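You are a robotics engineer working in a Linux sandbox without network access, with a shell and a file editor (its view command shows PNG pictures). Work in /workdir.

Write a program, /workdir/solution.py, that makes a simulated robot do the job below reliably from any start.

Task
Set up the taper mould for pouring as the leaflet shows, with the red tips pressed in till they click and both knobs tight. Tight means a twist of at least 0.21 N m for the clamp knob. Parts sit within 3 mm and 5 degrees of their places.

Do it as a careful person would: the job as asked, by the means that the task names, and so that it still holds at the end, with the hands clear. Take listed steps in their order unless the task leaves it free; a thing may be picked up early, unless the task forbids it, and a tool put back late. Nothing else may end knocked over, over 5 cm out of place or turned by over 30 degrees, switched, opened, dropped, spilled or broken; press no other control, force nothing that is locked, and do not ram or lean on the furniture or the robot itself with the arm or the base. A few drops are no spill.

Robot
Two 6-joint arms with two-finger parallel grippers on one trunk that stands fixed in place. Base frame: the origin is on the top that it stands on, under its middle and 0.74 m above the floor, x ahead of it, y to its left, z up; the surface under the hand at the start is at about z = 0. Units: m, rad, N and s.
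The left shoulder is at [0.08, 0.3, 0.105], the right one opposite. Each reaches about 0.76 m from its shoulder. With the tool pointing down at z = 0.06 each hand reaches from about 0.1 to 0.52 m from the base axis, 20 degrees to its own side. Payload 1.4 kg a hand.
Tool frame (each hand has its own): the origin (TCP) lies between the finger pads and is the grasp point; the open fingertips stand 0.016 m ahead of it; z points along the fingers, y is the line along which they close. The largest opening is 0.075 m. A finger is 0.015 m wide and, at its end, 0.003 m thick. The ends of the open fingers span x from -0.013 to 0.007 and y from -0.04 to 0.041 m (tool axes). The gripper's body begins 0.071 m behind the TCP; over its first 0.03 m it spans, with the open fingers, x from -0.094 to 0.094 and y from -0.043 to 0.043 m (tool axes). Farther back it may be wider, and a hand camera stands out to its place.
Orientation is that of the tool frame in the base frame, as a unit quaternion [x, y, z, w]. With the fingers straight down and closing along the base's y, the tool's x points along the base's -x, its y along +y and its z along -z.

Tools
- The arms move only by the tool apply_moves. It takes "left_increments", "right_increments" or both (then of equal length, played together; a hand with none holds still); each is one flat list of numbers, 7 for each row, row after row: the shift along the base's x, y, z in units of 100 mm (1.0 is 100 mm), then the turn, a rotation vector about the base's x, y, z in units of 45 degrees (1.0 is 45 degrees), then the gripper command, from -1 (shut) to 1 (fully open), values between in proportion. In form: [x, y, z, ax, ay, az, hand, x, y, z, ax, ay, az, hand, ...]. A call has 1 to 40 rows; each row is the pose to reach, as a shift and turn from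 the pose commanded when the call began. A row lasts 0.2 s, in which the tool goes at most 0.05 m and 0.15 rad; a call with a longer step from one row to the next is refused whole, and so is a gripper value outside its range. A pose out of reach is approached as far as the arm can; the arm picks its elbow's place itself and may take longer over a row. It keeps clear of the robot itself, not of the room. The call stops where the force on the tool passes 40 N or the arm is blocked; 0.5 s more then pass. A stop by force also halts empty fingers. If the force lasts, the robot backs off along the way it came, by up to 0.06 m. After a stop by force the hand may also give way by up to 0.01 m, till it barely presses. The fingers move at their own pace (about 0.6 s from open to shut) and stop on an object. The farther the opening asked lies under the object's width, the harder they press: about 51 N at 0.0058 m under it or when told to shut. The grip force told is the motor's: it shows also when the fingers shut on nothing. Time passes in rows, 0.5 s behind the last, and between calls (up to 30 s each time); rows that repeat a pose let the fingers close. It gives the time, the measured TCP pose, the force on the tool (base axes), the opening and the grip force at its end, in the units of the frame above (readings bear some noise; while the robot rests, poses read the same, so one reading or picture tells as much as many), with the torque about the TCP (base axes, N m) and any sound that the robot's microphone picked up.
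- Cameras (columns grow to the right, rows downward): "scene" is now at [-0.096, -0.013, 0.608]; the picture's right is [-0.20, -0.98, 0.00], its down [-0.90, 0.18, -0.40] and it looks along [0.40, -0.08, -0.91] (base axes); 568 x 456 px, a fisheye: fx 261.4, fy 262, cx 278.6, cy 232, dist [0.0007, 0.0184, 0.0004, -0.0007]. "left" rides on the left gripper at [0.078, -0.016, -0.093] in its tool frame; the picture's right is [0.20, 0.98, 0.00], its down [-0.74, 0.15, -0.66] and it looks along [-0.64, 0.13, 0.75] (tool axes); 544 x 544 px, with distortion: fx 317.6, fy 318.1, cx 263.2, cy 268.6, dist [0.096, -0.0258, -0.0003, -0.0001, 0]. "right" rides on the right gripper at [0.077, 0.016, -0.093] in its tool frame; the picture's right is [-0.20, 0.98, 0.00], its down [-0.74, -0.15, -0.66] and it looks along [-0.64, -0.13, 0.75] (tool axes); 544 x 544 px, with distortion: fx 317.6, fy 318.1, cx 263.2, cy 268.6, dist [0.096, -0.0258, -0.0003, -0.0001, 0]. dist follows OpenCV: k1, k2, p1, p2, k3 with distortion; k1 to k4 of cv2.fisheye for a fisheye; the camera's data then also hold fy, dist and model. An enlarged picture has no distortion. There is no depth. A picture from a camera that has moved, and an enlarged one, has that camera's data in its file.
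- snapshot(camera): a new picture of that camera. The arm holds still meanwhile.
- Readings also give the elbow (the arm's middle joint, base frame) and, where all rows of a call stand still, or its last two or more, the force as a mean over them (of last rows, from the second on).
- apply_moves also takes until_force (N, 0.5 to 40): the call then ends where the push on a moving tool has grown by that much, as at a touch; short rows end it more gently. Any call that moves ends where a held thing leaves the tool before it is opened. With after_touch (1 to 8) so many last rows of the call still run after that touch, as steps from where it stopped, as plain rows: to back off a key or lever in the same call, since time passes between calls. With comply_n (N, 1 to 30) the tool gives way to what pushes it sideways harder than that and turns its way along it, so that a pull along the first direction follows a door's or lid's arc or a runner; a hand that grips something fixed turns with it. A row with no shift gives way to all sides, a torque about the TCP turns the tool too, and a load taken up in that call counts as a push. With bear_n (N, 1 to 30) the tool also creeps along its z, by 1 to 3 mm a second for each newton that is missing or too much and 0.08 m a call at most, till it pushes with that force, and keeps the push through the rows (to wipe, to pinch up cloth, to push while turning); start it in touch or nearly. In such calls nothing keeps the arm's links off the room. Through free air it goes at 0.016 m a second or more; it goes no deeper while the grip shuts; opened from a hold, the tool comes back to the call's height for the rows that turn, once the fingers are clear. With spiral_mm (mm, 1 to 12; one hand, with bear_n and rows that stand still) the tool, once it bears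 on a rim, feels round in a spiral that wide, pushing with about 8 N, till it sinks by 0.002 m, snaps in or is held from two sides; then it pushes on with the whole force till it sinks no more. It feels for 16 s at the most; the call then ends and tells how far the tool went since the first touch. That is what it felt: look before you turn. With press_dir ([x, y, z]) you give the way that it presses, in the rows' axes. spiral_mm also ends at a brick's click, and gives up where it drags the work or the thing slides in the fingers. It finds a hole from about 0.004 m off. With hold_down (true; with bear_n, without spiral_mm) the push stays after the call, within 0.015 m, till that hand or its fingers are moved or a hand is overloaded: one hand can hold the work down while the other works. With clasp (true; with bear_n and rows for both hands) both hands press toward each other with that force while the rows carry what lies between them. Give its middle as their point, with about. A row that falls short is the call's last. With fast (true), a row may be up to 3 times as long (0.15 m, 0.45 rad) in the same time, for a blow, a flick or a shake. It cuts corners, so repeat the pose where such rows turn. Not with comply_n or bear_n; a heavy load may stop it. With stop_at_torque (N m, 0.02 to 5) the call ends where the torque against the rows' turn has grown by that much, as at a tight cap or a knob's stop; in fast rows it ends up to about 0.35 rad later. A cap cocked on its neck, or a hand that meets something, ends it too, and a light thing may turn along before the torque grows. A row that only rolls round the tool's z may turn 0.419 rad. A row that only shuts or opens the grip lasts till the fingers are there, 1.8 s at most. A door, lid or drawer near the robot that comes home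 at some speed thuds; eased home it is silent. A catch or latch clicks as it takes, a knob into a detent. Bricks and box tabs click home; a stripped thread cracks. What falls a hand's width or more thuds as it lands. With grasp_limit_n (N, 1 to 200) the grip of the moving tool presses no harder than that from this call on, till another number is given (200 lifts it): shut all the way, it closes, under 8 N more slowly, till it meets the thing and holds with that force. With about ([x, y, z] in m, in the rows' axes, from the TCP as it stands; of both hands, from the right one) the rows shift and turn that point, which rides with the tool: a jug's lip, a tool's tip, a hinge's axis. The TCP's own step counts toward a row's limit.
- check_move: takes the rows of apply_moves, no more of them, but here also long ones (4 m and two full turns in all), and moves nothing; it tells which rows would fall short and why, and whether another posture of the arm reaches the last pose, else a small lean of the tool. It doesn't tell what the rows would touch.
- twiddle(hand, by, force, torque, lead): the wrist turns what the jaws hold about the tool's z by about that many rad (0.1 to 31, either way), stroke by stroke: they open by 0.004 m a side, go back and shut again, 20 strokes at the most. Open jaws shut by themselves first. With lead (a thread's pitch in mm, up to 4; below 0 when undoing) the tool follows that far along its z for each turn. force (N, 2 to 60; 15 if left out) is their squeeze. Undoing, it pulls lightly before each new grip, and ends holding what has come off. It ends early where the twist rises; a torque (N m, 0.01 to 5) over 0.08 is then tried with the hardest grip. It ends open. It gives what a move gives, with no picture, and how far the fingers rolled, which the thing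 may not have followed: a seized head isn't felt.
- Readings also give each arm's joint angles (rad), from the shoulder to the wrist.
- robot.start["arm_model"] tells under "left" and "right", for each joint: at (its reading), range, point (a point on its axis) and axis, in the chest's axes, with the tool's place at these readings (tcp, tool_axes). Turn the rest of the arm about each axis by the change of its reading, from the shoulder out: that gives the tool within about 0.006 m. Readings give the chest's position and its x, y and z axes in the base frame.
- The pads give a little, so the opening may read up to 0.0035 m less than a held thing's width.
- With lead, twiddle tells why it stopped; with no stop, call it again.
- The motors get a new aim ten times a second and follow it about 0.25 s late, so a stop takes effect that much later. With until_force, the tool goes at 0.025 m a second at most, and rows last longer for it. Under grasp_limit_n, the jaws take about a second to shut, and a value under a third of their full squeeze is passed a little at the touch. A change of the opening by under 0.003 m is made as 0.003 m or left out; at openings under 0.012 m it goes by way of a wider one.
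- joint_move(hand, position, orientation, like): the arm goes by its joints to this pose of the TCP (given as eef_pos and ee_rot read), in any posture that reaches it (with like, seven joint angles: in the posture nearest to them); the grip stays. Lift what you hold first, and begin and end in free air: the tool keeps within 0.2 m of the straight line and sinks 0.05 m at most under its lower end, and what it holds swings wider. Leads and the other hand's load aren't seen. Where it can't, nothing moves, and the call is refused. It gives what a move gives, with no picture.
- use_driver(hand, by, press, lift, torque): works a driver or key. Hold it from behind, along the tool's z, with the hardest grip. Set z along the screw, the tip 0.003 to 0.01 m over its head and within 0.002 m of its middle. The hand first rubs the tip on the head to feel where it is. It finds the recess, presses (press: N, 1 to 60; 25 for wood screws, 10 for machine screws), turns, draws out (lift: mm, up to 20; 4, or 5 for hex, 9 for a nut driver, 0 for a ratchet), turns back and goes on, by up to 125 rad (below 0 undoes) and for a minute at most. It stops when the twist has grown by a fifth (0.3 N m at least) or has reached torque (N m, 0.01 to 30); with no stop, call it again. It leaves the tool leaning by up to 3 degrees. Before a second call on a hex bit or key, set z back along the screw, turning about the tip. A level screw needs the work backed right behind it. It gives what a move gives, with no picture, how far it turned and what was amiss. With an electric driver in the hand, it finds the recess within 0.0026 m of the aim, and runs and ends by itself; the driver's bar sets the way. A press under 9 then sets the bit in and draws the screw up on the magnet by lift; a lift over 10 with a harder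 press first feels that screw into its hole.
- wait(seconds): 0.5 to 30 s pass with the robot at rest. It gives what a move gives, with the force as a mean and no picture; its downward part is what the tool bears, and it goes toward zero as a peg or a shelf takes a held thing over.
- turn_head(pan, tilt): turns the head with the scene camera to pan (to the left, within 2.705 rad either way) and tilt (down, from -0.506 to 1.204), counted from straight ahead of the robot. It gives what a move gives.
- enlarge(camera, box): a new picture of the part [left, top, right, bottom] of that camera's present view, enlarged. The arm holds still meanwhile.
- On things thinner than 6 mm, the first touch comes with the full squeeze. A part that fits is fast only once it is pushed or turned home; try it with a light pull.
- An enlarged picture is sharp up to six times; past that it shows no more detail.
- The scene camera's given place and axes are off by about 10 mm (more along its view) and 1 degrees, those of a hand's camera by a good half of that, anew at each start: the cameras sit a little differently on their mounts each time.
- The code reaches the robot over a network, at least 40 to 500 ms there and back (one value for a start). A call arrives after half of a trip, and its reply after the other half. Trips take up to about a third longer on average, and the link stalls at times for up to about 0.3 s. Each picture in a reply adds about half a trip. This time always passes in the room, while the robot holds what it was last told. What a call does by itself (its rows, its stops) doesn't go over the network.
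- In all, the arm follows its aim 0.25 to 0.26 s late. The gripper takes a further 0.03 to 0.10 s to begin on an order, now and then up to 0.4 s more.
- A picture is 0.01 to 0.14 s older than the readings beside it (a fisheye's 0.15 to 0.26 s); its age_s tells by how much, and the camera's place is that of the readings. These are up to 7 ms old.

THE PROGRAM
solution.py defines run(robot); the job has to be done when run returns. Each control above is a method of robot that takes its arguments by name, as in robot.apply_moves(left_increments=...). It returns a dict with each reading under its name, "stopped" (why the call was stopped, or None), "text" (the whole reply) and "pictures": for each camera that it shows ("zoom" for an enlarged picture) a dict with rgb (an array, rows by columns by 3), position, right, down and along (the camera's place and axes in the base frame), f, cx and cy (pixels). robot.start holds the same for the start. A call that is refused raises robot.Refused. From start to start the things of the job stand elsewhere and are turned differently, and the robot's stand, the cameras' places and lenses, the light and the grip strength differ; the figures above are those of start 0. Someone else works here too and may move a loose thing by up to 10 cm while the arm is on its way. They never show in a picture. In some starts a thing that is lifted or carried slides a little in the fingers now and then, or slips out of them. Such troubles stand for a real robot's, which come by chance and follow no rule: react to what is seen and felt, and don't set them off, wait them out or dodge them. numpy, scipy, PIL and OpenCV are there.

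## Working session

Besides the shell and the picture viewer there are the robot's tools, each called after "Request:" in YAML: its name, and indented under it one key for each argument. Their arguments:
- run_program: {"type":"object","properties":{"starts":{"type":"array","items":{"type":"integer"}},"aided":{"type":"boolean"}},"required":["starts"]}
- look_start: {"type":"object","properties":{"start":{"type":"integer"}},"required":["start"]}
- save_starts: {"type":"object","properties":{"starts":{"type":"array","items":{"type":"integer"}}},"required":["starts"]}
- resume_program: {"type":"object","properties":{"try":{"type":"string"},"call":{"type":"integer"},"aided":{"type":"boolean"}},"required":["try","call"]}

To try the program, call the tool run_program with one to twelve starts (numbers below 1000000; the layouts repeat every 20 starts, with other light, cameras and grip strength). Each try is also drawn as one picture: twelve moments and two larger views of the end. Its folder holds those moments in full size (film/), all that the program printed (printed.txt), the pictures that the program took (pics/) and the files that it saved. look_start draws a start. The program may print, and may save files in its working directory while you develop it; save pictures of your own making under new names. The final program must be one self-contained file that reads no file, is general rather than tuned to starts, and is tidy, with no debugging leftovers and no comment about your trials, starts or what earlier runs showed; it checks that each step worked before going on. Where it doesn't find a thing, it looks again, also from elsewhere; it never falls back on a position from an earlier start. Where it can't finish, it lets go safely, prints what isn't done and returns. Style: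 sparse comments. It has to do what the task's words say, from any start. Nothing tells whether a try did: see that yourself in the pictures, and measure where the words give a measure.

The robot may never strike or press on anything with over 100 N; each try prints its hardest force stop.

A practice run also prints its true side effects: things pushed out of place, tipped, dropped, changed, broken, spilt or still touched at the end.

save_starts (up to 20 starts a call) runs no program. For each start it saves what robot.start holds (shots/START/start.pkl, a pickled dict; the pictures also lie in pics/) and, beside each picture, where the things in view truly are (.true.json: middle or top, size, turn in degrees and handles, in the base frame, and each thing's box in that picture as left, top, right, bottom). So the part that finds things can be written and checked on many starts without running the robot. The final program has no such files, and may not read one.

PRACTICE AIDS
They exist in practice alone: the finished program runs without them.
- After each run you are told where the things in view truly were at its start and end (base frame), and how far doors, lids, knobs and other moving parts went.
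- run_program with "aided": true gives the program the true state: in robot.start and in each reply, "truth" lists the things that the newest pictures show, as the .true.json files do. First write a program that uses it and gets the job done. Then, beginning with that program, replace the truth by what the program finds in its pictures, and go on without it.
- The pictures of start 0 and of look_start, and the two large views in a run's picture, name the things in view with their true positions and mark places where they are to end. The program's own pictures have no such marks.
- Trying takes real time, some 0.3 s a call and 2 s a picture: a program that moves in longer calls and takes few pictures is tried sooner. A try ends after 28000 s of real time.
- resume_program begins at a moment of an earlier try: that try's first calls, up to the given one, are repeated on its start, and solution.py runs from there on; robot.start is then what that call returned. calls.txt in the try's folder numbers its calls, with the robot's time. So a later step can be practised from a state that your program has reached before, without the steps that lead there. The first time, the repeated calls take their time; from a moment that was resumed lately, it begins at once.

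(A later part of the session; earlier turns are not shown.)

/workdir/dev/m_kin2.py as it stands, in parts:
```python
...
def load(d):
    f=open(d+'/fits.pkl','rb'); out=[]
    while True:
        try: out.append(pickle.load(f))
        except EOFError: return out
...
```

```bash
cd /workdir && grep -v "see#" runs/032_start31/notes.txt | awk '/PLAN tube/{f=1} f' | cut -c1-230 | head -150
```

```text
[267 333s] ==== PLAN tube left cost 2.0 lean 20 0.08
[267 333s] travel right tries 0 cost 16 rows 16 hit 0.0
[268 338s] travel left tries 0 cost 16 rows 15 hit 0.0
[270 342s]     tube [348.  363.1  59.6] yaw 90.0 tilt 0.3 sd [0.6 0.6 0.2] true [337. 373.  60.] -88.0 0
[272 344s] at grip [-0.49 -0.24 -0.47]
[273 345s] shut 22.9 55.9
[275 348s] in hand [-0.45 -0.31  0.08] [-0.08  0.11  0.35] gap 22.9 true [0.337, 0.373, 0.104] [0.054, 0.154] 0
[275 348s] travel left tries 0 cost 19 rows 19 hit 0.0
[280 354s] hover [-1.4 -1.4 66.5] [0.  0.4 0.2] F [1.4, -1.0, 1.7] Mz 0.01 gap 22.9  true [0.287, 0.049, 0.138] [0.088, 0.188] 0
[281 357s]   land [-0.8 -1.  55.7] [-0.1 -0.1  0. ] F [0.9, -0.8, 2.7] Mz 0.0 gap 22.9  true [0.287, 0.05, 0.127] [0.077, 0.177] 0
[283 361s]   land [-1.3 -0.4 55.5] [-0.2  0.1 -0.2] F [1.0, -2.2, 3.3] Mz 0.01 gap 22.9  true [0.287, 0.05, 0.127] [0.077, 0.177] 0
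[285 365s]   land [ 0.3 -0.7 55.3] [-0.4 -0.1 -0.2] F [0.1, -1.6, 0.7] Mz 0.0 gap 22.9  true [0.289, 0.05, 0.127] [0.077, 0.177] 0
[286 366s]   lower 0 [ 0.5 -0.6 54.9] [-0.6 -0.2 -0.2] F [-0.4, -1.5, 5.3] Mz 0.03 gap 22.9  true [0.288, 0.05, 0.127] [0.077, 0.177] 1
[287 368s]   lower 5 [ 0.2 -0.3 54.9] [-0.3 -0.1 -0.2] F [-1.1, 0.9, 8.2] Mz 0.01 gap 22.9  true [0.289, 0.05, 0.127] [0.077, 0.177] 1
[288 369s]   lower 8 [ 0.1 -0.1 54.7] [-0.3 -0.2 -0.2] F [-0.7, 0.4, 9.9] Mz 0.03 gap 22.9  true [0.289, 0.05, 0.127] [0.077, 0.177] 1
[289 371s]   lower 11 [-0.7  0.8 50.3] [-0.1  0.1 -0.3] F [-1.8, -0.8, 12.7] Mz 0.04 gap 22.9  true [0.288, 0.05, 0.123] [0.073, 0.173] 0
[290 372s]   lower 10 [-0.4  0.9 44.6] [ 0.   0.2 -0.2] F [-0.5, -1.1, 12.1] Mz -0.02 gap 22.9  true [0.289, 0.05, 0.117] [0.067, 0.167] 0
[291 374s]   lower 11 [-0.7  1.  35. ] [0.1 0.4 0. ] F [-0.3, -0.3, 13.0] Mz -0.02 gap 22.9  true [0.289, 0.05, 0.108] [0.058, 0.158] 0
[292 376s]   lower 10 [-0.5  0.7 26.3] [-0.3 -0.3 -0.1] F [0.0, -1.2, 12.2] Mz 0.03 gap 22.9  true [0.289, 0.051, 0.099] [0.049, 0.15] 1
[293 378s]   lower 14 [-1.8  1.4  7.8] [0.4 1.  0. ] F [0.0, -1.3, 13.0] Mz 0.02 gap 22.9  true [0.289, 0.05, 0.081] [0.031, 0.131] 1
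[294 380s]   lower 11 [-0.6  0.5  3.9] [-0.2 -0.1 -0. ] F [-1.1, -1.2, 12.8] Mz 0.01 gap 22.9  true [0.289, 0.05, 0.077] [0.027, 0.127] 1
[295 381s]   lower 15 [-1.6  1.1 -1.2] [ 0.1  0.5 -0.1] F [-0.9, -0.6, 18.3] Mz -0.01 gap 22.9  true [0.288, 0.05, 0.072] [0.022, 0.122] 0
[296 382s]   lower 16 [-1.7  1.2 -1.3] [ 0.1  0.5 -0.1] F [-0.1, -1.1, 19.8] Mz 0.02 gap 22.9  true [0.288, 0.05, 0.072] [0.022, 0.122] 0
[297 384s]   lower 19 [-3.6  2.3 -3. ] [ 0.3  0.8 -0.1] F [-0.4, 0.1, 21.1] Mz 0.03 gap 22.9  true [0.288, 0.05, 0.072] [0.022, 0.122] 0
[298 385s]   lower 19 [-4.2  2.5 -4.4] [ 0.4  0.9 -0.1] F [-0.6, 0.4, 23.0] Mz -0.02 gap 22.9  true [0.288, 0.05, 0.072] [0.022, 0.122] 0
[299 387s]   lower 21 [-4.6  2.8 -6.4] [ 0.5  1.1 -0.1] F [-1.0, -0.3, 24.4] Mz 0.05 gap 22.9  true [0.288, 0.05, 0.072] [0.022, 0.122] 0
[300 388s]   lower 21 [-4.2  2.6 -6.6] [ 0.3  0.8 -0.1] F [-0.1, -0.3, 25.5] Mz 0.02 gap 22.9  true [0.288, 0.05, 0.072] [0.022, 0.122] 0
[304 389s] down [-0.7 -0.1 -0.2] [-0.2  0.  -0.1] F [0.1, 0.8, 3.6] Mz -0.01 gap 22.9  true [0.288, 0.05, 0.072] [0.022, 0.122] 0
[307 393s] released [-0.2  0.4 -0.1] [-0.2 -0.1 -0.1] F [-0.4, 0.3, -0.7] Mz -0.01 gap 31.9  true [0.288, 0.05, 0.072] [0.022, 0.122] 0
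[307 393s] SEATED tube 
[307 393s] ==== PLAN tube left cost 3.2 lean 20 0.04
[307 393s] travel left tries 0 cost 18 rows 17 hit 0.0
[309 398s]     tube [348.  315.   59.6] yaw 90.0 tilt 0.3 sd [0.6 0.5 0.1] true [338. 325.  60.] -88.0 0
[311 400s] at grip [0.57 0.68 0.51]
[312 402s] shut 22.9 55.3
[314 404s] in hand [ 0.94 -0.28  2.12] [-0.39  0.34  0.37] gap 22.9 true [0.337, 0.325, 0.105] [0.055, 0.155] 0
[314 404s] travel left tries 0 cost 24 rows 23 hit 0.0
[319 412s] hover [ 0.1 -1.2 65.9] [-0.1  0.3 -0.3] F [1.3, -1.4, 1.5] Mz 0.04 gap 22.9  true [0.287, 0.009, 0.138] [0.088, 0.188] 0
[320 414s]   land [ 0.3 -0.9 55.6] [-0.1  0.1 -0.2] F [0.4, -1.8, 2.2] Mz -0.03 gap 22.9  true [0.288, 0.01, 0.127] [0.077, 0.177] 0
[322 418s]   land [ 0.7  0.4 55.3] [-0.1 -0.1  0.2] F [2.0, -1.7, 2.0] Mz -0.03 gap 22.9  true [0.289, 0.011, 0.127] [0.077, 0.177] 0
[324 422s]   land [ 0.2  0.3 55.6] [-0.1 -0.   0.1] F [2.5, -1.6, 3.1] Mz 0.01 gap 22.9  true [0.289, 0.011, 0.127] [0.077, 0.178] 0
[325 424s]   lower 0 [ 0.2  0.2 55.3] [-0.1 -0.6  0.1] F [2.0, -1.3, 5.4] Mz 0.06 gap 22.9  true [0.289, 0.011, 0.127] [0.077, 0.177] 1
[326 425s]   lower 5 [-0.5 -0.1 53. ] [ 0.1 -0.1  0. ] F [-0.7, 1.6, 6.9] Mz -0.03 gap 22.9  true [0.288, 0.011, 0.125] [0.075, 0.176] 1
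[327 426s]   lower 7 [-0.2  0.7 52.4] [ 0.1 -0.1  0.1] F [0.3, -1.5, 10.2] Mz -0.03 gap 22.9  true [0.288, 0.011, 0.125] [0.075, 0.175] 1
[328 428s]   lower 9 [-0.7  0.3 51.5] [0.2 0.  0.1] F [1.2, -0.9, 12.0] Mz 0.05 gap 22.9  true [0.288, 0.01, 0.124] [0.074, 0.174] 1
[329 429s]   lower 12 [-1.4  0.2 50.5] [ 0.  -0.1 -0. ] F [1.0, -0.5, 12.0] Mz -0.02 gap 22.9  true [0.288, 0.011, 0.124] [0.073, 0.174] 1
[330 430s]   lower 14 [-1.7  0.  45.9] [-0.1  0.2 -0. ] F [-0.7, -0.6, 13.3] Mz 0.02 gap 22.9  true [0.288, 0.011, 0.119] [0.069, 0.169] 0
[331 432s]   lower 13 [-1.6  0.2 40.3] [-0.2  0.1  0.1] F [0.5, -0.7, 14.3] Mz 0.01 gap 22.9  true [0.288, 0.011, 0.113] [0.063, 0.163] 1
[332 434s]   lower 14 [-1.6  0.8 33.1] [-0.1  0.   0.1] F [0.6, -0.3, 13.4] Mz 0.02 gap 22.9  true [0.288, 0.011, 0.106] [0.056, 0.157] 1
[333 435s]   lower 15 [-1.8  0.5 22.8] [-0.   0.2 -0. ] F [1.2, -0.2, 13.8] Mz -0.01 gap 22.9  true [0.288, 0.011, 0.096] [0.046, 0.146] 0
[334 438s]   lower 15 [-2.   0.2  6.2] [-0.   0.3 -0.1] F [1.7, -1.0, 13.6] Mz 0.0 gap 22.9  true [0.288, 0.01, 0.079] [0.029, 0.13] 0
[335 439s]   lower 14 [-1.7 -0.   0.1] [-0.1  0.1 -0.2] F [1.7, 0.2, 17.1] Mz -0.02 gap 22.9  true [0.288, 0.01, 0.073] [0.023, 0.123] 0
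[336 441s]   lower 17 [-2.1  0.  -0.4] [ 0.   0.1 -0.1] F [1.4, -0.9, 19.7] Mz -0.02 gap 22.9  true [0.288, 0.01, 0.073] [0.023, 0.123] 1
[337 442s]   lower 19 [-3.3  0.6 -1.3] [ 0.   0.4 -0. ] F [-0.5, 0.6, 22.2] Mz -0.02 gap 22.9  true [0.288, 0.01, 0.073] [0.023, 0.123] 1
[341 443s] down [-0.5 -0.2  0.9] [ 0.  -0.   0.1] F [0.0, 1.6, -1.7] Mz -0.02 gap 22.9  true [0.288, 0.01, 0.073] [0.023, 0.123] 1
[344 447s] released [-0.1 -0.   1.5] [-0.1 -0.3  0.1] F [-0.4, 0.1, -2.0] Mz -0.01 gap 31.9  true [0.288, 0.01, 0.073] [0.023, 0.123] 1
[344 447s] SEATED tube 
[344 447s] ==== PLAN tube left cost 3.3 lean 30 0.0
[344 447s] travel left tries 0 cost 10 rows 8 hit 0.0
[346 450s]     tube [348.2 266.9  59.6] yaw 90.1 tilt 0.1 sd [0.6 0.5 0.1] true [340. 277.  60.] -88.0 0
[348 453s] again [ 1.12 -1.24  1.84]
[350 455s] at grip [ 0.55 -0.35 -0.03]
[351 456s] shut 22.9 55.6
[353 459s] in hand [ 0.59 -0.26 -0.09] [ 0.33 -0.12 -0.17] gap 23.1 true [0.339, 0.276, 0.106] [0.055, 0.156] 0
[353 459s] travel left tries 0 cost 13 rows 12 hit 0.0
[358 464s] hover [ 0.5 -0.2 65.5] [ 0.2 -0.   0.2] F [2.2, -1.7, 1.4] Mz 0.02 gap 22.9  true [0.288, -0.029, 0.138] [0.088, 0.188] 0
[359 466s]   land [ 0.8 -0.1 54.3] [-0.1 -0.1  0. ] F [2.1, -2.1, 1.9] Mz 0.01 gap 22.9  true [0.288, -0.029, 0.127] [0.077, 0.177] 0
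[361 470s]   land [ 0.4 -1.6 63.4] [-1.3  0.3 -0.1] F [1.5, -0.7, 4.0] Mz 0.02 gap 22.9  true [0.288, -0.029, 0.137] [0.086, 0.187] 2
[363 474s]   land [-0.1 -2.3 64.2] [-1.7  0.2  0.1] F [4.2, -0.7, 4.7] Mz -0.08 gap 22.9  true [0.289, -0.03, 0.137] [0.086, 0.187] 2
[364 475s]   lower 0 [-0.1 -2.4 64. ] [-1.7  0.2  0. ] F [-1.2, 2.3, -0.7] Mz 0.01 gap 22.9  true [0.289, -0.03, 0.137] [0.086, 0.187] 2
[365 477s]   lower 5 [ 0.9 -2.1 61.1] [-0.8 -0.3  0. ] F [-1.4, 2.0, 3.0] Mz -0.05 gap 22.9  true [0.289, -0.03, 0.134] [0.084, 0.185] 1
[366 478s]   lower 6 [ 0.9 -1.6 58.9] [-0.6 -0.4 -0. ] F [1.9, -0.1, 9.3] Mz -0.03 gap 22.9  true [0.289, -0.03, 0.133] [0.082, 0.183] 1
[367 479s]   lower 8 [ 0.8 -1.6 58.7] [-0.9 -0.3  0. ] F [1.9, -0.2, 9.5] Mz -0.06 gap 22.9  true [0.289, -0.03, 0.132] [0.082, 0.183] 1
[368 481s]   lower 10 [ 0.8 -1.5 58.3] [-0.8 -0.4  0. ] F [0.3, 1.1, 12.5] Mz 0.01 gap 22.9  true [0.289, -0.03, 0.132] [0.082, 0.182] 1
[369 482s]   lower 13 [ 1.2 -0.9 57.5] [-0.8 -0.5  0.1] F [-0.1, 1.5, 15.0] Mz -0.03 gap 22.9  true [0.289, -0.03, 0.132] [0.082, 0.182] 1
[370 484s]   lower 15 [ 2.8 -0.9 56.9] [-0.7 -0.6  0.2] F [0.2, -0.7, 18.1] Mz 0.01 gap 22.9  true [0.289, -0.03, 0.132] [0.081, 0.182] 1
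[371 485s]   lower 18 [ 3.4  1.7 53.8] [-0.3 -0.9  0.1] F [-0.2, 1.5, 18.4] Mz -0.04 gap 22.9  true [0.289, -0.03, 0.13] [0.08, 0.181] 1
[372 486s]   lower 18 [ 3.9  2.3 51.3] [-0.2 -1.   0.2] F [0.6, 0.7, 20.2] Mz 0.01 gap 22.9  true [0.289, -0.03, 0.129] [0.079, 0.179] 1
[373 488s]   lower 20 [ 3.9  4.2 21.8] [ 2.6 -1.9  0.2] F [3.3, -3.4, 11.7] Mz -0.01 gap 22.9  true [0.288, -0.031, 0.096] [0.046, 0.147] 2
[374 490s]   lower 16 [ 3.3  2.6 -2.1] [ 0.8 -1.   0.2] F [3.0, -2.5, 12.3] Mz 0.0 gap 22.9  true [0.288, -0.03, 0.072] [0.022, 0.122] 0
[375 491s]   lower 12 [ 1.1  0.6 -2.1] [-0.4 -0.4  0.1] F [2.5, -0.3, 12.8] Mz -0.01 gap 22.9  true [0.288, -0.03, 0.072] [0.022, 0.122] 1
[376 492s]   lower 15 [ 1.9  0.6 -2.4] [-0.3 -0.4  0.3] F [0.6, 1.3, 16.8] Mz -0.06 gap 23.1  true [0.288, -0.03, 0.072] [0.022, 0.122] 1
[380 494s] down [-2.5 -1.7  0.4] [-1.3  1.4  0.3] F [0.1, 0.1, -1.3] Mz -0.04 gap 22.9  true [0.288, -0.03, 0.072] [0.022, 0.122] 1
[383 497s] released [-3.  -1.5  0.6] [-1.1  1.8  0.3] F [0.0, -0.1, -1.5] Mz 0.05 gap 31.9  true [0.288, -0.03, 0.072] [0.022, 0.122] 1
[383 497s] SEATED tube 
[383 497s] ==== PLAN tube left cost 3.0 lean 30 -0.04
[383 497s] travel left tries 0 cost 9 rows 8 hit 0.0
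[385 500s]     tube [348.3 218.9  59.5] yaw 90.1 tilt 0.1 sd [0.6 0.4 0.1] true [341. 229.  60.] -88.0 0
[387 503s] again [ 1.41 -0.75 -0.08]
[389 505s] at grip [ 0.58 -0.58  0.39]
[390 506s] shut 22.9 56.6
[392 508s] in hand [ 0.86 -0.28  0.33] [ 0.06  0.1  -0.27] gap 22.9 true [0.341, 0.229, 0.107] [0.057, 0.157] 0
[392 508s] travel left tries 0 cost 12 rows 11 hit 0.0
[397 513s] hover [-0.4  1.  65.1] [ 0.6 -0.3  0.1] F [2.0, -2.8, 1.1] Mz 0.04 gap 22.9  true [0.287, -0.07, 0.137] [0.087, 0.187] 0
[398 516s]   land [ 0.2 -0.7 56.4] [-0.3  0.3  0.1] F [0.9, -2.2, 2.6] Mz 0.04 gap 22.9  true [0.289, -0.069, 0.128] [0.078, 0.179] 1
[400 520s]   land [-0.2 -0.4 56.4] [-0.2 -0.1 -0.1] F [1.7, -1.8, 2.5] Mz -0.04 gap 22.9  true [0.289, -0.07, 0.129] [0.079, 0.179] 1
[401 521s]   lower 0 [-0.1 -1.  56.4] [-0.9  0.2  0.1] F [3.3, -3.2, 5.5] Mz -0.03 gap 22.9  true [0.288, -0.069, 0.129] [0.078, 0.179] 1
[402 522s]   lower 6 [ 1.2 -0.7 55.2] [-0.3 -0.1  0.1] F [-3.4, 2.7, 3.4] Mz -0.03 gap 22.9  true [0.288, -0.069, 0.128] [0.078, 0.178] 1
[403 524s]   lower 8 [ 0.5 -0.6 54.4] [-0.5 -0.2  0.1] F [-1.2, 1.5, 8.9] Mz 0.01 gap 22.9  true [0.288, -0.07, 0.127] [0.077, 0.178] 1
[404 525s]   lower 10 [ 1.4 -0.4 53.5] [-0.2 -0.2  0.2] F [0.8, 0.8, 14.2] Mz 0.01 gap 22.9  true [0.289, -0.07, 0.127] [0.077, 0.178] 1
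[405 526s]   lower 13 [ 1.5  0.  53.1] [-0.4 -0.2  0.2] F [-0.7, 0.3, 14.5] Mz 0.01 gap 22.9  true [0.288, -0.07, 0.127] [0.077, 0.178] 1
[406 528s]   lower 15 [ 2.   0.6 52.4] [-0.3 -0.3  0.2] F [0.5, 0.0, 18.6] Mz 0.03 gap 22.9  true [0.288, -0.07, 0.127] [0.077, 0.177] 1
[407 529s]   lower 18 [ 3.1  3.  35.7] [ 1.4 -1.1  0.1] F [0.1, -0.9, 13.6] Mz 0.0 gap 22.9  true [0.288, -0.07, 0.111] [0.06, 0.161] 1
[408 531s]   lower 14 [ 1.3  1.  22. ] [ 0.  -0.3  0.1] F [1.3, -0.7, 13.0] Mz 0.03 gap 22.9  true [0.288, -0.07, 0.096] [0.046, 0.146] 1
[409 534s]   lower 15 [1.6 2.  5.4] [ 0.2 -0.3  0.2] F [1.0, 0.4, 12.4] Mz 0.02 gap 22.9  true [0.288, -0.07, 0.08] [0.03, 0.13] 1
[410 535s]   lower 15 [1.3 0.8 4.6] [-0.5  0.1  0.3] F [0.4, 0.7, 20.0] Mz -0.03 gap 22.9  true [0.288, -0.07, 0.079] [0.029, 0.13] 1
[411 536s]   lower 20 [ 2.8  3.4 -3.8] [ 0.9 -0.7  0.2] F [0.0, 0.7, 18.2] Mz 0.06 gap 23.1  true [0.288, -0.07, 0.072] [0.022, 0.122] 0
[412 538s]   lower 17 [ 1.5  2.  -3.8] [-0.  -0.1  0.1] F [1.4, -1.0, 18.3] Mz 0.02 gap 22.9  true [0.287, -0.07, 0.072] [0.022, 0.122] 0
[413 539s]   lower 20 [ 2.8  3.9 -5.7] [ 0.4 -0.4  0.2] F [0.4, 1.8, 21.9] Mz 0.01 gap 22.9  true [0.287, -0.07, 0.072] [0.022, 0.122] 0
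[414 541s]   lower 20 [ 3.4  4.9 -8.3] [ 0.8 -0.6  0.2] F [1.0, 1.9, 22.2] Mz 0.0 gap 22.9  true [0.287, -0.07, 0.072] [0.022, 0.122] 0
[418 542s] down [-0.5 -0.4 -0.7] [ 0.2 -0.   0.1] F [-1.5, 1.5, -1.1] Mz -0.02 gap 23.1  true [0.287, -0.07, 0.072] [0.022, 0.122] 0
[421 546s] released [-0.3 -0.1 -0.1] [0.3 0.3 0.1] F [-0.7, -1.1, -2.3] Mz 0.05 gap 31.9  true [0.287, -0.07, 0.072] [0.022, 0.122] 0
[421 546s] SEATED tube 
[421 546s] ==== PLAN tube right cost 3.4 lean 38 -0.08
[421 546s] travel left tries 0 cost 18 rows 17 hit 0.0
[422 551s] travel right tries 0 cost 17 rows 17 hit 0.0
[424 556s]     tube [348.1 170.7  59.6] yaw 90.0 tilt 0.1 sd [0.6 0.5 0.2] true [342. 181.  60.] -88.0 0
[426 558s] again [ 1.09 -0.4  -1.41]
[428 560s] at grip [-1.21 -0.26 -1.29]
[429 561s] shut 22.4 55.9
[431 564s] in hand [-2.6  -0.01 -0.17] [ 0.04 -0.79  0.27] gap 22.4 true [0.344, 0.182, 0.107] [0.057, 0.157] 0
[431 564s] travel right tries 0 cost 13 rows 10 hit 0.0
[436 568s] hover [-0.4  0.4 66.2] [-0.  -0.  -0.1] F [2.4, 0.2, 2.0] Mz -0.06 gap 22.4  true [0.287, -0.11, 0.138] [0.088, 0.188] 0
[437 571s]   land [-0.   0.3 55.5] [-0.2  0.1 -0.1] F [2.7, 0.2, 4.0] Mz 0.01 gap 22.4  true [0.287, -0.11, 0.128] [0.078, 0.178] 1
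[438 572s]   lower 0 [-0.7 -0.9 54.3] [-0.6  0.2  0. ] F [-1.3, -0.8, 5.6] Mz -0.06 gap 22.4  true [0.288, -0.11, 0.127] [0.077, 0.177] 1
[439 574s]   lower 5 [-0.2 -0.  53.7] [-0.5  0.2  0. ] F [-2.0, -1.0, 7.9] Mz -0.02 gap 22.4  true [0.288, -0.11, 0.127] [0.077, 0.177] 1
[440 575s]   lower 7 [-0.4  1.2 50.2] [ 0.1  0.  -0. ] F [-1.8, -1.9, 7.7] Mz -0.02 gap 22.4  true [0.287, -0.11, 0.124] [0.074, 0.174] 1
[441 576s]   lower 8 [-0.   1.2 47. ] [0.1 0.  0. ] F [-1.5, -1.7, 10.4] Mz -0.02 gap 22.4  true [0.287, -0.11, 0.121] [0.07, 0.171] 0
[442 578s]   lower 9 [-0.2  1.5 41.6] [ 0.4  0.1 -0.2] F [0.8, -1.5, 10.0] Mz -0.01 gap 22.4  true [0.288, -0.11, 0.115] [0.065, 0.165] 0
[443 579s]   lower 9 [-0.4  1.4 34.2] [0.2 0.1 0. ] F [0.5, -1.1, 9.6] Mz -0.03 gap 22.4  true [0.287, -0.11, 0.108] [0.058, 0.158] 0
[444 581s]   lower 9 [-0.3  1.2 23.5] [-0.   0.2  0. ] F [0.3, -1.6, 9.7] Mz 0.05 gap 22.4  true [0.287, -0.11, 0.097] [0.047, 0.147] 1
[445 583s]   lower 9 [-0.3  1.7  5.9] [ 0.6 -0.1 -0.1] F [0.8, 0.3, 10.6] Mz -0.03 gap 22.4  true [0.288, -0.11, 0.08] [0.03, 0.13] 0
[446 585s]   lower 8 [-0.2  1.3 -0.4] [-0.3  0.1 -0.1] F [1.2, -1.3, 10.7] Mz 0.0 gap 22.4  true [0.287, -0.11, 0.073] [0.023, 0.123] 1
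[447 586s]   lower 10 [-0.2  1.6 -1.4] [-0.1  0.1 -0.2] F [-1.3, -2.2, 12.7] Mz 0.04 gap 22.4  true [0.287, -0.11, 0.072] [0.022, 0.123] 1
[448 588s]   lower 12 [-0.4  2.1 -2.3] [ 0.1  0.1 -0.1] F [-1.2, -2.9, 15.2] Mz -0.01 gap 22.4  true [0.287, -0.11, 0.072] [0.022, 0.123] 1
[449 589s]   lower 14 [-0.1  2.8 -3.4] [ 0.2  0.1 -0.1] F [-0.8, -1.4, 17.1] Mz -0.03 gap 22.4  true [0.287, -0.11, 0.072] [0.022, 0.122] 1
[450 590s]   lower 15 [ 0.1  3.3 -5.3] [ 0.6 -0.  -0. ] F [-1.1, -0.8, 18.7] Mz -0.04 gap 22.4  true [0.287, -0.11, 0.072] [0.022, 0.122] 1
[451 592s]   lower 16 [ 0.5  4.8 -6.9] [ 0.8 -0.1 -0. ] F [0.8, -2.9, 20.8] Mz 0.03 gap 22.4  true [0.287, -0.11, 0.072] [0.022, 0.122] 1
[452 593s]   lower 17 [ 0.9  5.1 -7.5] [ 0.9 -0.2 -0.1] F [-0.3, -1.7, 23.1] Mz -0.01 gap 22.4  true [0.287, -0.11, 0.072] [0.022, 0.122] 1
[456 594s] down [-0.2 -0.5 -0.1] [-0.2  0.2 -0.1] F [-1.5, -0.9, 1.1] Mz -0.03 gap 22.4  true [0.287, -0.11, 0.072] [0.022, 0.122] 1
[459 598s] released [-0.5 -0.4  0.1] [-0.1  0.  -0.1] F [-0.6, 0.5, -2.2] Mz -0.05 gap 32.6  true [0.287, -0.11, 0.072] [0.022, 0.122] 0
[459 598s] SEATED tube 
[459 598s] ==== PLAN trough left cost 2.5 lean 30 0.0
[459 598s] travel right tries 0 cost 16 rows 15 hit 0.0
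[460 602s] travel left tries 0 cost 17 rows 17 hit 0.0
[462 607s]     trough [440.8 178.9  14. ] yaw 90.9 tilt 0.1 sd [0.6 0.4 0.1] true [435. 192.  14.] -88.0 0
[464 609s] at grip [ 0.52 -1.11  0.85]
[465 611s] shut 51.7 44.9
[467 612s] in hand [ 0.72 -0.18  1.49] [ 0.16 -0.3   0.03] gap 51.7 true [0.429, 0.192, 0.019] [0.004, 0.035] 1
[467 612s] travel left tries 0 cost 11 rows 9 hit 0.0
```

```bash
cd /workdir && cat > dev/tr.py <<'E'
import sys,pickle,numpy as np
f=open(f'/workdir/runs/{sys.argv[1]}/log.pkl','rb'); names=sys.argv[2].split(','); a,b=int(sys.argv[3]),int(sys.argv[4]); last=None
while True:
    try: e=pickle.load(f)
    except EOFError: break
    t=e['r'].get('truth')
    if t and a<=e['n']<=b:
        t=t['things'] if isinstance(t,dict) else t
        s=sorted((x['name'].split()[-1],round(x['centre'][1]*1000),round(x['centre'][0]*1000),round(x['centre'][2]*1000),x['tilt']) for x in t if any(n in x['name'] for n in names))
        s=' '.join('%s(%d,%d,%d,t%d)'%(n,x,y,z,t) for n,y,x,z,t in s)
        if s!=last and s: print(e['n'],e['name'][:5],s)
        last=s or last
E
python3 dev/tr.py 032_start31 "mould tube,brace" 340 520 | cut -c1-220 | awk 'NR%2==0' | head -70; grep -v "see#" runs/032_start31/notes.txt | awk '/PLAN trough/{f=1} f' | cut -c1-230 | head -40
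```

```text
352 apply brace(288,-30,75,t0) tube(288,10,73,t1) tube(288,50,72,t0) tube(342,181,60,t0) tube(341,229,60,t0) tube(339,276,106,t0)
355 apply brace(288,-30,75,t0) tube(288,-29,138,t0) tube(288,10,73,t1) tube(288,50,72,t0) tube(342,181,60,t0) tube(341,229,60,t0)
360 apply brace(288,-30,86,t6) tube(288,-30,138,t1) tube(288,9,83,t6) tube(288,50,72,t0) tube(342,181,60,t0) tube(341,229,60,t0)
362 apply brace(288,-30,87,t9) tube(289,-29,140,t1) tube(287,10,84,t9) tube(288,50,72,t0) tube(342,181,60,t0) tube(341,229,60,t0)
365 apply brace(288,-31,82,t10) tube(289,-30,134,t1) tube(288,9,82,t9) tube(288,50,72,t0) tube(342,181,60,t0) tube(341,229,60,t0)
367 apply brace(288,-31,81,t10) tube(289,-30,132,t1) tube(288,9,82,t10) tube(288,50,72,t0) tube(342,181,60,t0) tube(341,229,60,t0)
370 apply brace(288,-30,81,t10) tube(289,-30,132,t1) tube(288,9,81,t10) tube(288,50,72,t0) tube(342,181,60,t0) tube(341,229,60,t0)
372 apply brace(288,-30,78,t11) tube(289,-30,129,t1) tube(288,10,81,t11) tube(288,50,72,t0) tube(342,181,60,t0) tube(341,229,60,t0)
374 apply brace(288,-30,76,t7) tube(288,-30,72,t0) tube(289,10,81,t11) tube(288,50,72,t0) tube(342,181,60,t0) tube(341,229,60,t0)
391 apply brace(288,-30,76,t7) tube(288,-30,72,t1) tube(289,10,81,t11) tube(288,50,72,t0) tube(342,181,60,t0) tube(341,229,107,t0)
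394 apply brace(288,-30,76,t7) tube(287,-70,137,t0) tube(288,-30,72,t1) tube(289,10,81,t11) tube(288,50,72,t0) tube(342,181,60,t0)
399 apply brace(288,-30,81,t8) tube(289,-69,134,t0) tube(288,-30,77,t1) tube(289,10,85,t12) tube(288,50,72,t0) tube(342,181,60,t0)
401 apply brace(288,-31,76,t7) tube(288,-69,129,t1) tube(288,-30,72,t1) tube(289,9,81,t11) tube(288,50,72,t0) tube(342,181,60,t0)
403 apply brace(288,-30,76,t7) tube(288,-70,127,t1) tube(288,-30,72,t0) tube(289,10,81,t11) tube(288,50,72,t0) tube(342,181,60,t0)
405 apply brace(288,-30,76,t7) tube(288,-70,127,t1) tube(288,-30,72,t0) tube(289,10,81,t11) tube(288,50,72,t0) tube(342,181,60,t0)
408 apply brace(288,-30,76,t6) tube(288,-70,96,t1) tube(288,-30,72,t0) tube(289,10,81,t10) tube(288,50,72,t0) tube(342,181,60,t0)
410 apply brace(288,-30,76,t6) tube(288,-70,79,t1) tube(288,-30,72,t1) tube(289,10,81,t9) tube(288,50,72,t0) tube(342,181,60,t0)
412 apply brace(288,-30,76,t5) tube(287,-70,72,t0) tube(288,-30,72,t1) tube(288,10,81,t9) tube(288,50,72,t1) tube(342,181,60,t0)
429 apply brace(288,-30,76,t5) tube(287,-70,72,t0) tube(288,-30,72,t1) tube(289,10,81,t9) tube(288,50,72,t1) tube(343,182,60,t0)
432 apply brace(288,-30,76,t5) tube(287,-110,143,t0) tube(288,-70,72,t0) tube(288,-30,72,t1) tube(289,10,81,t9) tube(288,50,72,t1)
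437 apply brace(288,-30,76,t5) tube(287,-110,128,t1) tube(287,-70,72,t0) tube(288,-30,72,t1) tube(288,10,81,t9) tube(288,50,72,t1)
440 apply brace(288,-30,76,t6) tube(287,-110,124,t1) tube(288,-70,72,t1) tube(288,-30,72,t0) tube(289,10,81,t9) tube(288,50,72,t0)
442 apply brace(288,-30,76,t5) tube(288,-110,115,t0) tube(288,-70,72,t1) tube(288,-30,72,t0) tube(289,10,81,t9) tube(288,50,72,t0)
444 apply brace(288,-30,76,t5) tube(287,-110,97,t1) tube(288,-70,72,t0) tube(288,-30,72,t1) tube(289,10,81,t9) tube(288,50,72,t0)
446 apply brace(288,-30,76,t5) tube(287,-110,73,t1) tube(288,-70,72,t0) tube(288,-30,72,t1) tube(289,10,81,t9) tube(288,50,72,t0)
451 apply brace(288,-30,76,t5) tube(287,-110,72,t1) tube(288,-70,72,t0) tube(288,-30,72,t1) tube(289,10,81,t9) tube(288,50,72,t1)
457 apply brace(288,-30,76,t5) tube(287,-110,72,t0) tube(288,-70,72,t0) tube(288,-30,72,t1) tube(289,10,81,t9) tube(288,50,72,t0)
476 apply brace(288,-30,76,t5) tube(287,-110,72,t0) tube(288,-70,72,t0) tube(288,-30,72,t1) tube(289,10,81,t9) tube(288,50,72,t0)
480 apply brace(288,-30,76,t5) tube(288,-110,72,t0) tube(288,-70,72,t1) tube(288,-30,72,t0) tube(289,10,81,t9) tube(289,50,72,t0)
482 apply brace(288,-30,76,t5) tube(288,-110,72,t0) tube(288,-70,72,t0) tube(288,-30,72,t0) tube(289,10,81,t10) tube(289,50,72,t0)
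502 apply brace(288,-30,76,t6) tube(288,-110,72,t0) tube(288,-70,72,t1) tube(288,-30,72,t0) tube(289,10,81,t10) tube(289,50,72,t0)
515 apply brace(288,-30,76,t6) tube(288,-110,72,t0) tube(288,-70,72,t0) tube(288,-30,72,t0) tube(290,10,81,t10) tube(289,50,72,t0)
518 apply brace(288,-30,76,t6) tube(288,-110,72,t0) tube(288,-70,72,t1) tube(288,-30,72,t1) tube(290,10,81,t11) tube(289,50,72,t0)
[459 598s] ==== PLAN trough left cost 2.5 lean 30 0.0
[459 598s] travel right tries 0 cost 16 rows 15 hit 0.0
[460 602s] travel left tries 0 cost 17 rows 17 hit 0.0
[462 607s]     trough [440.8 178.9  14. ] yaw 90.9 tilt 0.1 sd [0.6 0.4 0.1] true [435. 192.  14.] -88.0 0
[464 609s] at grip [ 0.52 -1.11  0.85]
[465 611s] shut 51.7 44.9
[467 612s] in hand [ 0.72 -0.18  1.49] [ 0.16 -0.3   0.03] gap 51.7 true [0.429, 0.192, 0.019] [0.004, 0.035] 1
[467 612s] travel left tries 0 cost 11 rows 9 hit 0.0
[472 617s] hover [ 0.9 -0.4 21.7] [-0.2 -0.2  0.2] F [1.7, -1.6, -1.1] Mz -0.02 gap 51.7  true [0.287, -0.029, 0.152] [0.138, 0.167] 0
[473 619s]   land [ 0.1 -0.6 13.5] [-0.5  0.1  0.1] F [1.6, -1.0, 0.0] Mz 0.0 gap 51.7  true [0.288, -0.03, 0.144] [0.13, 0.159] 1
[475 623s]   land [ 0.  -0.9 13.2] [-0.4 -0.   0.2] F [3.2, -2.5, 1.3] Mz -0.02 gap 51.7  true [0.288, -0.03, 0.144] [0.13, 0.159] 1
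[477 628s]   land [-0.2  0.4 13.6] [-0.3  0.2 -0.3] F [2.8, -1.8, 1.2] Mz 0.01 gap 51.7  true [0.287, -0.03, 0.144] [0.13, 0.159] 0
[478 629s]   lower 0 [-0.7  0.5 13.9] [-1.   0.8 -0.3] F [2.2, -0.5, 1.4] Mz -0.05 gap 51.7  true [0.287, -0.03, 0.145] [0.128, 0.161] 1
[479 630s]   lower 6 [ 1.5 -0.8 12.6] [-0.6 -0.1 -0.1] F [-1.0, -0.3, 3.1] Mz 0.03 gap 51.7  true [0.288, -0.029, 0.144] [0.13, 0.159] 1
[480 632s]   lower 8 [ 0.7 -0.6 12. ] [-0.8 -0.3 -0.2] F [0.8, 0.0, 7.4] Mz -0.03 gap 51.7  true [0.288, -0.03, 0.144] [0.129, 0.159] 1
[481 633s]   lower 10 [ 1.4 -1.9 11.1] [-1.  -0.4 -0.1] F [-0.3, 0.3, 10.7] Mz 0.0 gap 51.7  true [0.289, -0.03, 0.143] [0.129, 0.158] 1
[483 642s] felt [-0.4 -2.5 12. ] [-1.1  0.1 -0.5] F [0.8, 0.7, -1.3] Mz -0.05 gap 51.7  true [0.29, -0.03, 0.143] [0.127, 0.158] 1
[484 643s]   lower 0 [-0.6 -2.8 11.9] [-1.3  0.4 -0.5] F [2.6, -1.5, 2.8] Mz -0.14 gap 51.7  true [0.29, -0.03, 0.143] [0.128, 0.158] 2
[485 645s]   lower 6 [ 0.  -2.7 11.2] [-1.4  0.1 -0.4] F [1.5, 0.0, 5.1] Mz -0.11 gap 51.7  true [0.29, -0.03, 0.143] [0.127, 0.158] 2
[486 646s]   lower 8 [ 0.3 -2.7 10.9] [-1.4  0.  -0.5] F [0.4, 0.5, 8.5] Mz -0.09 gap 51.7  true [0.29, -0.03, 0.143] [0.127, 0.158] 2
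[487 648s]   lower 11 [ 0.5 -3.  10.4] [-1.5 -0.1 -0.5] F [1.4, -0.1, 11.2] Mz -0.19 gap 51.7  true [0.29, -0.03, 0.143] [0.127, 0.158] 2
[491 649s] down [ 0.  -3.6 12.1] [-1.6 -0.2 -0.5] F [0.0, 0.4, -3.9] Mz 0.01 gap 51.7  true [0.29, -0.03, 0.143] [0.127, 0.158] 2
[495 651s] hover [ 0.9  0.3 21.3] [-0.  -0.2 -0.1] F [1.7, -1.8, -1.9] Mz -0.03 gap 51.7  true [0.287, -0.03, 0.152] [0.137, 0.167] 0
[496 654s]   land [ 0.2  0.  13.2] [-0.4  0.2 -0.1] F [0.5, -1.1, -1.7] Mz -0.04 gap 51.7  true [0.287, -0.03, 0.144] [0.129, 0.159] 1
[497 655s]   lower 0 [ 0.1 -0.2 13.4] [-0.7  0.5 -0. ] F [0.6, 0.6, 0.4] Mz 0.04 gap 51.7  true [0.287, -0.03, 0.144] [0.129, 0.16] 1
[498 656s]   lower 6 [ 1.  -0.3 12.2] [-0.7 -0.  -0.1] F [-1.4, 0.7, 1.8] Mz 0.03 gap 51.7  true [0.288, -0.03, 0.144] [0.129, 0.159] 1
[499 658s]   lower 8 [ 1.  -0.2 11.7] [-0.8 -0.1 -0. ] F [0.7, -0.5, 8.9] Mz -0.05 gap 51.7  true [0.288, -0.03, 0.144] [0.129, 0.159] 1
[500 659s]   lower 10 [ 1.2 -1.1 11.2] [-0.9 -0.2  0.1] F [0.1, -0.3, 11.6] Mz -0.04 gap 51.7  true [0.288, -0.03, 0.144] [0.129, 0.158] 1
[502 668s] felt [-0.1 -2.5 12.4] [-0.6  0.1 -0.1] F [1.3, 0.7, -0.3] Mz -0.01 gap 51.7  true [0.29, -0.03, 0.143] [0.128, 0.158] 1
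[503 669s]   lower 0 [-0.2 -2.5 12.7] [-1.1  0.7  0. ] F [3.2, -0.7, 1.5] Mz -0.03 gap 51.7  true [0.29, -0.03, 0.144] [0.128, 0.159] 1
[504 671s]   lower 6 [ 0.3 -2.8 11.6] [-1.1  0.   0. ] F [-1.1, 1.1, 1.7] Mz -0.02 gap 51.7  true [0.29, -0.03, 0.143] [0.128, 0.158] 1
[505 672s]   lower 8 [ 0.7 -2.8 11.2] [-1.2 -0.1 -0.1] F [1.6, 0.7, 8.4] Mz -0.1 gap 51.7  true [0.29, -0.03, 0.143] [0.128, 0.158] 1
[506 674s]   lower 10 [ 1.2 -2.9 10.8] [-1.3 -0.3 -0.1] F [0.4, 0.2, 12.8] Mz -0.06 gap 51.7  true [0.29, -0.03, 0.143] [0.128, 0.158] 1
[510 675s] down [ 0.  -3.2 12.5] [-1.4 -0.1 -0. ] F [1.6, -0.8, -1.0] Mz -0.02 gap 51.7  true [0.29, -0.03, 0.143] [0.128, 0.158] 1
[514 678s] hover [ 0.5  1.5 20.8] [ 0.  -0.3 -0.1] F [2.2, -2.4, -1.9] Mz -0.02 gap 51.7  true [0.286, -0.03, 0.151] [0.137, 0.166] 0
[515 680s]   land [ 0.6  0.  13. ] [-0.4  0.2  0. ] F [1.7, -1.9, -0.4] Mz 0.04 gap 51.7  true [0.287, -0.03, 0.144] [0.129, 0.159] 1
[516 681s]   lower 0 [ 0.6 -0.3 13. ] [-0.5  0.2  0. ] F [1.1, -0.5, 4.6] Mz -0.01 gap 51.7  true [0.287, -0.03, 0.144] [0.129, 0.159] 1
[517 682s]   lower 6 [ 1.  -0.2 12.3] [-0.5  0.  -0. ] F [1.2, -0.3, 7.6] Mz 0.06 gap 51.7  true [0.287, -0.03, 0.144] [0.129, 0.159] 1
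[518 684s]   lower 8 [ 1.1 -0.2 11.7] [-0.6 -0.1 -0.2] F [1.4, -0.4, 9.0] Mz 0.02 gap 51.7  true [0.287, -0.03, 0.144] [0.129, 0.158] 1
[519 685s]   lower 11 [ 1.3 -0.9 10.6] [-0.9 -0.4 -0.2] F [0.5, 0.3, 10.8] Mz -0.02 gap 51.7  true [0.288, -0.03, 0.144] [0.129, 0.158] 1
```

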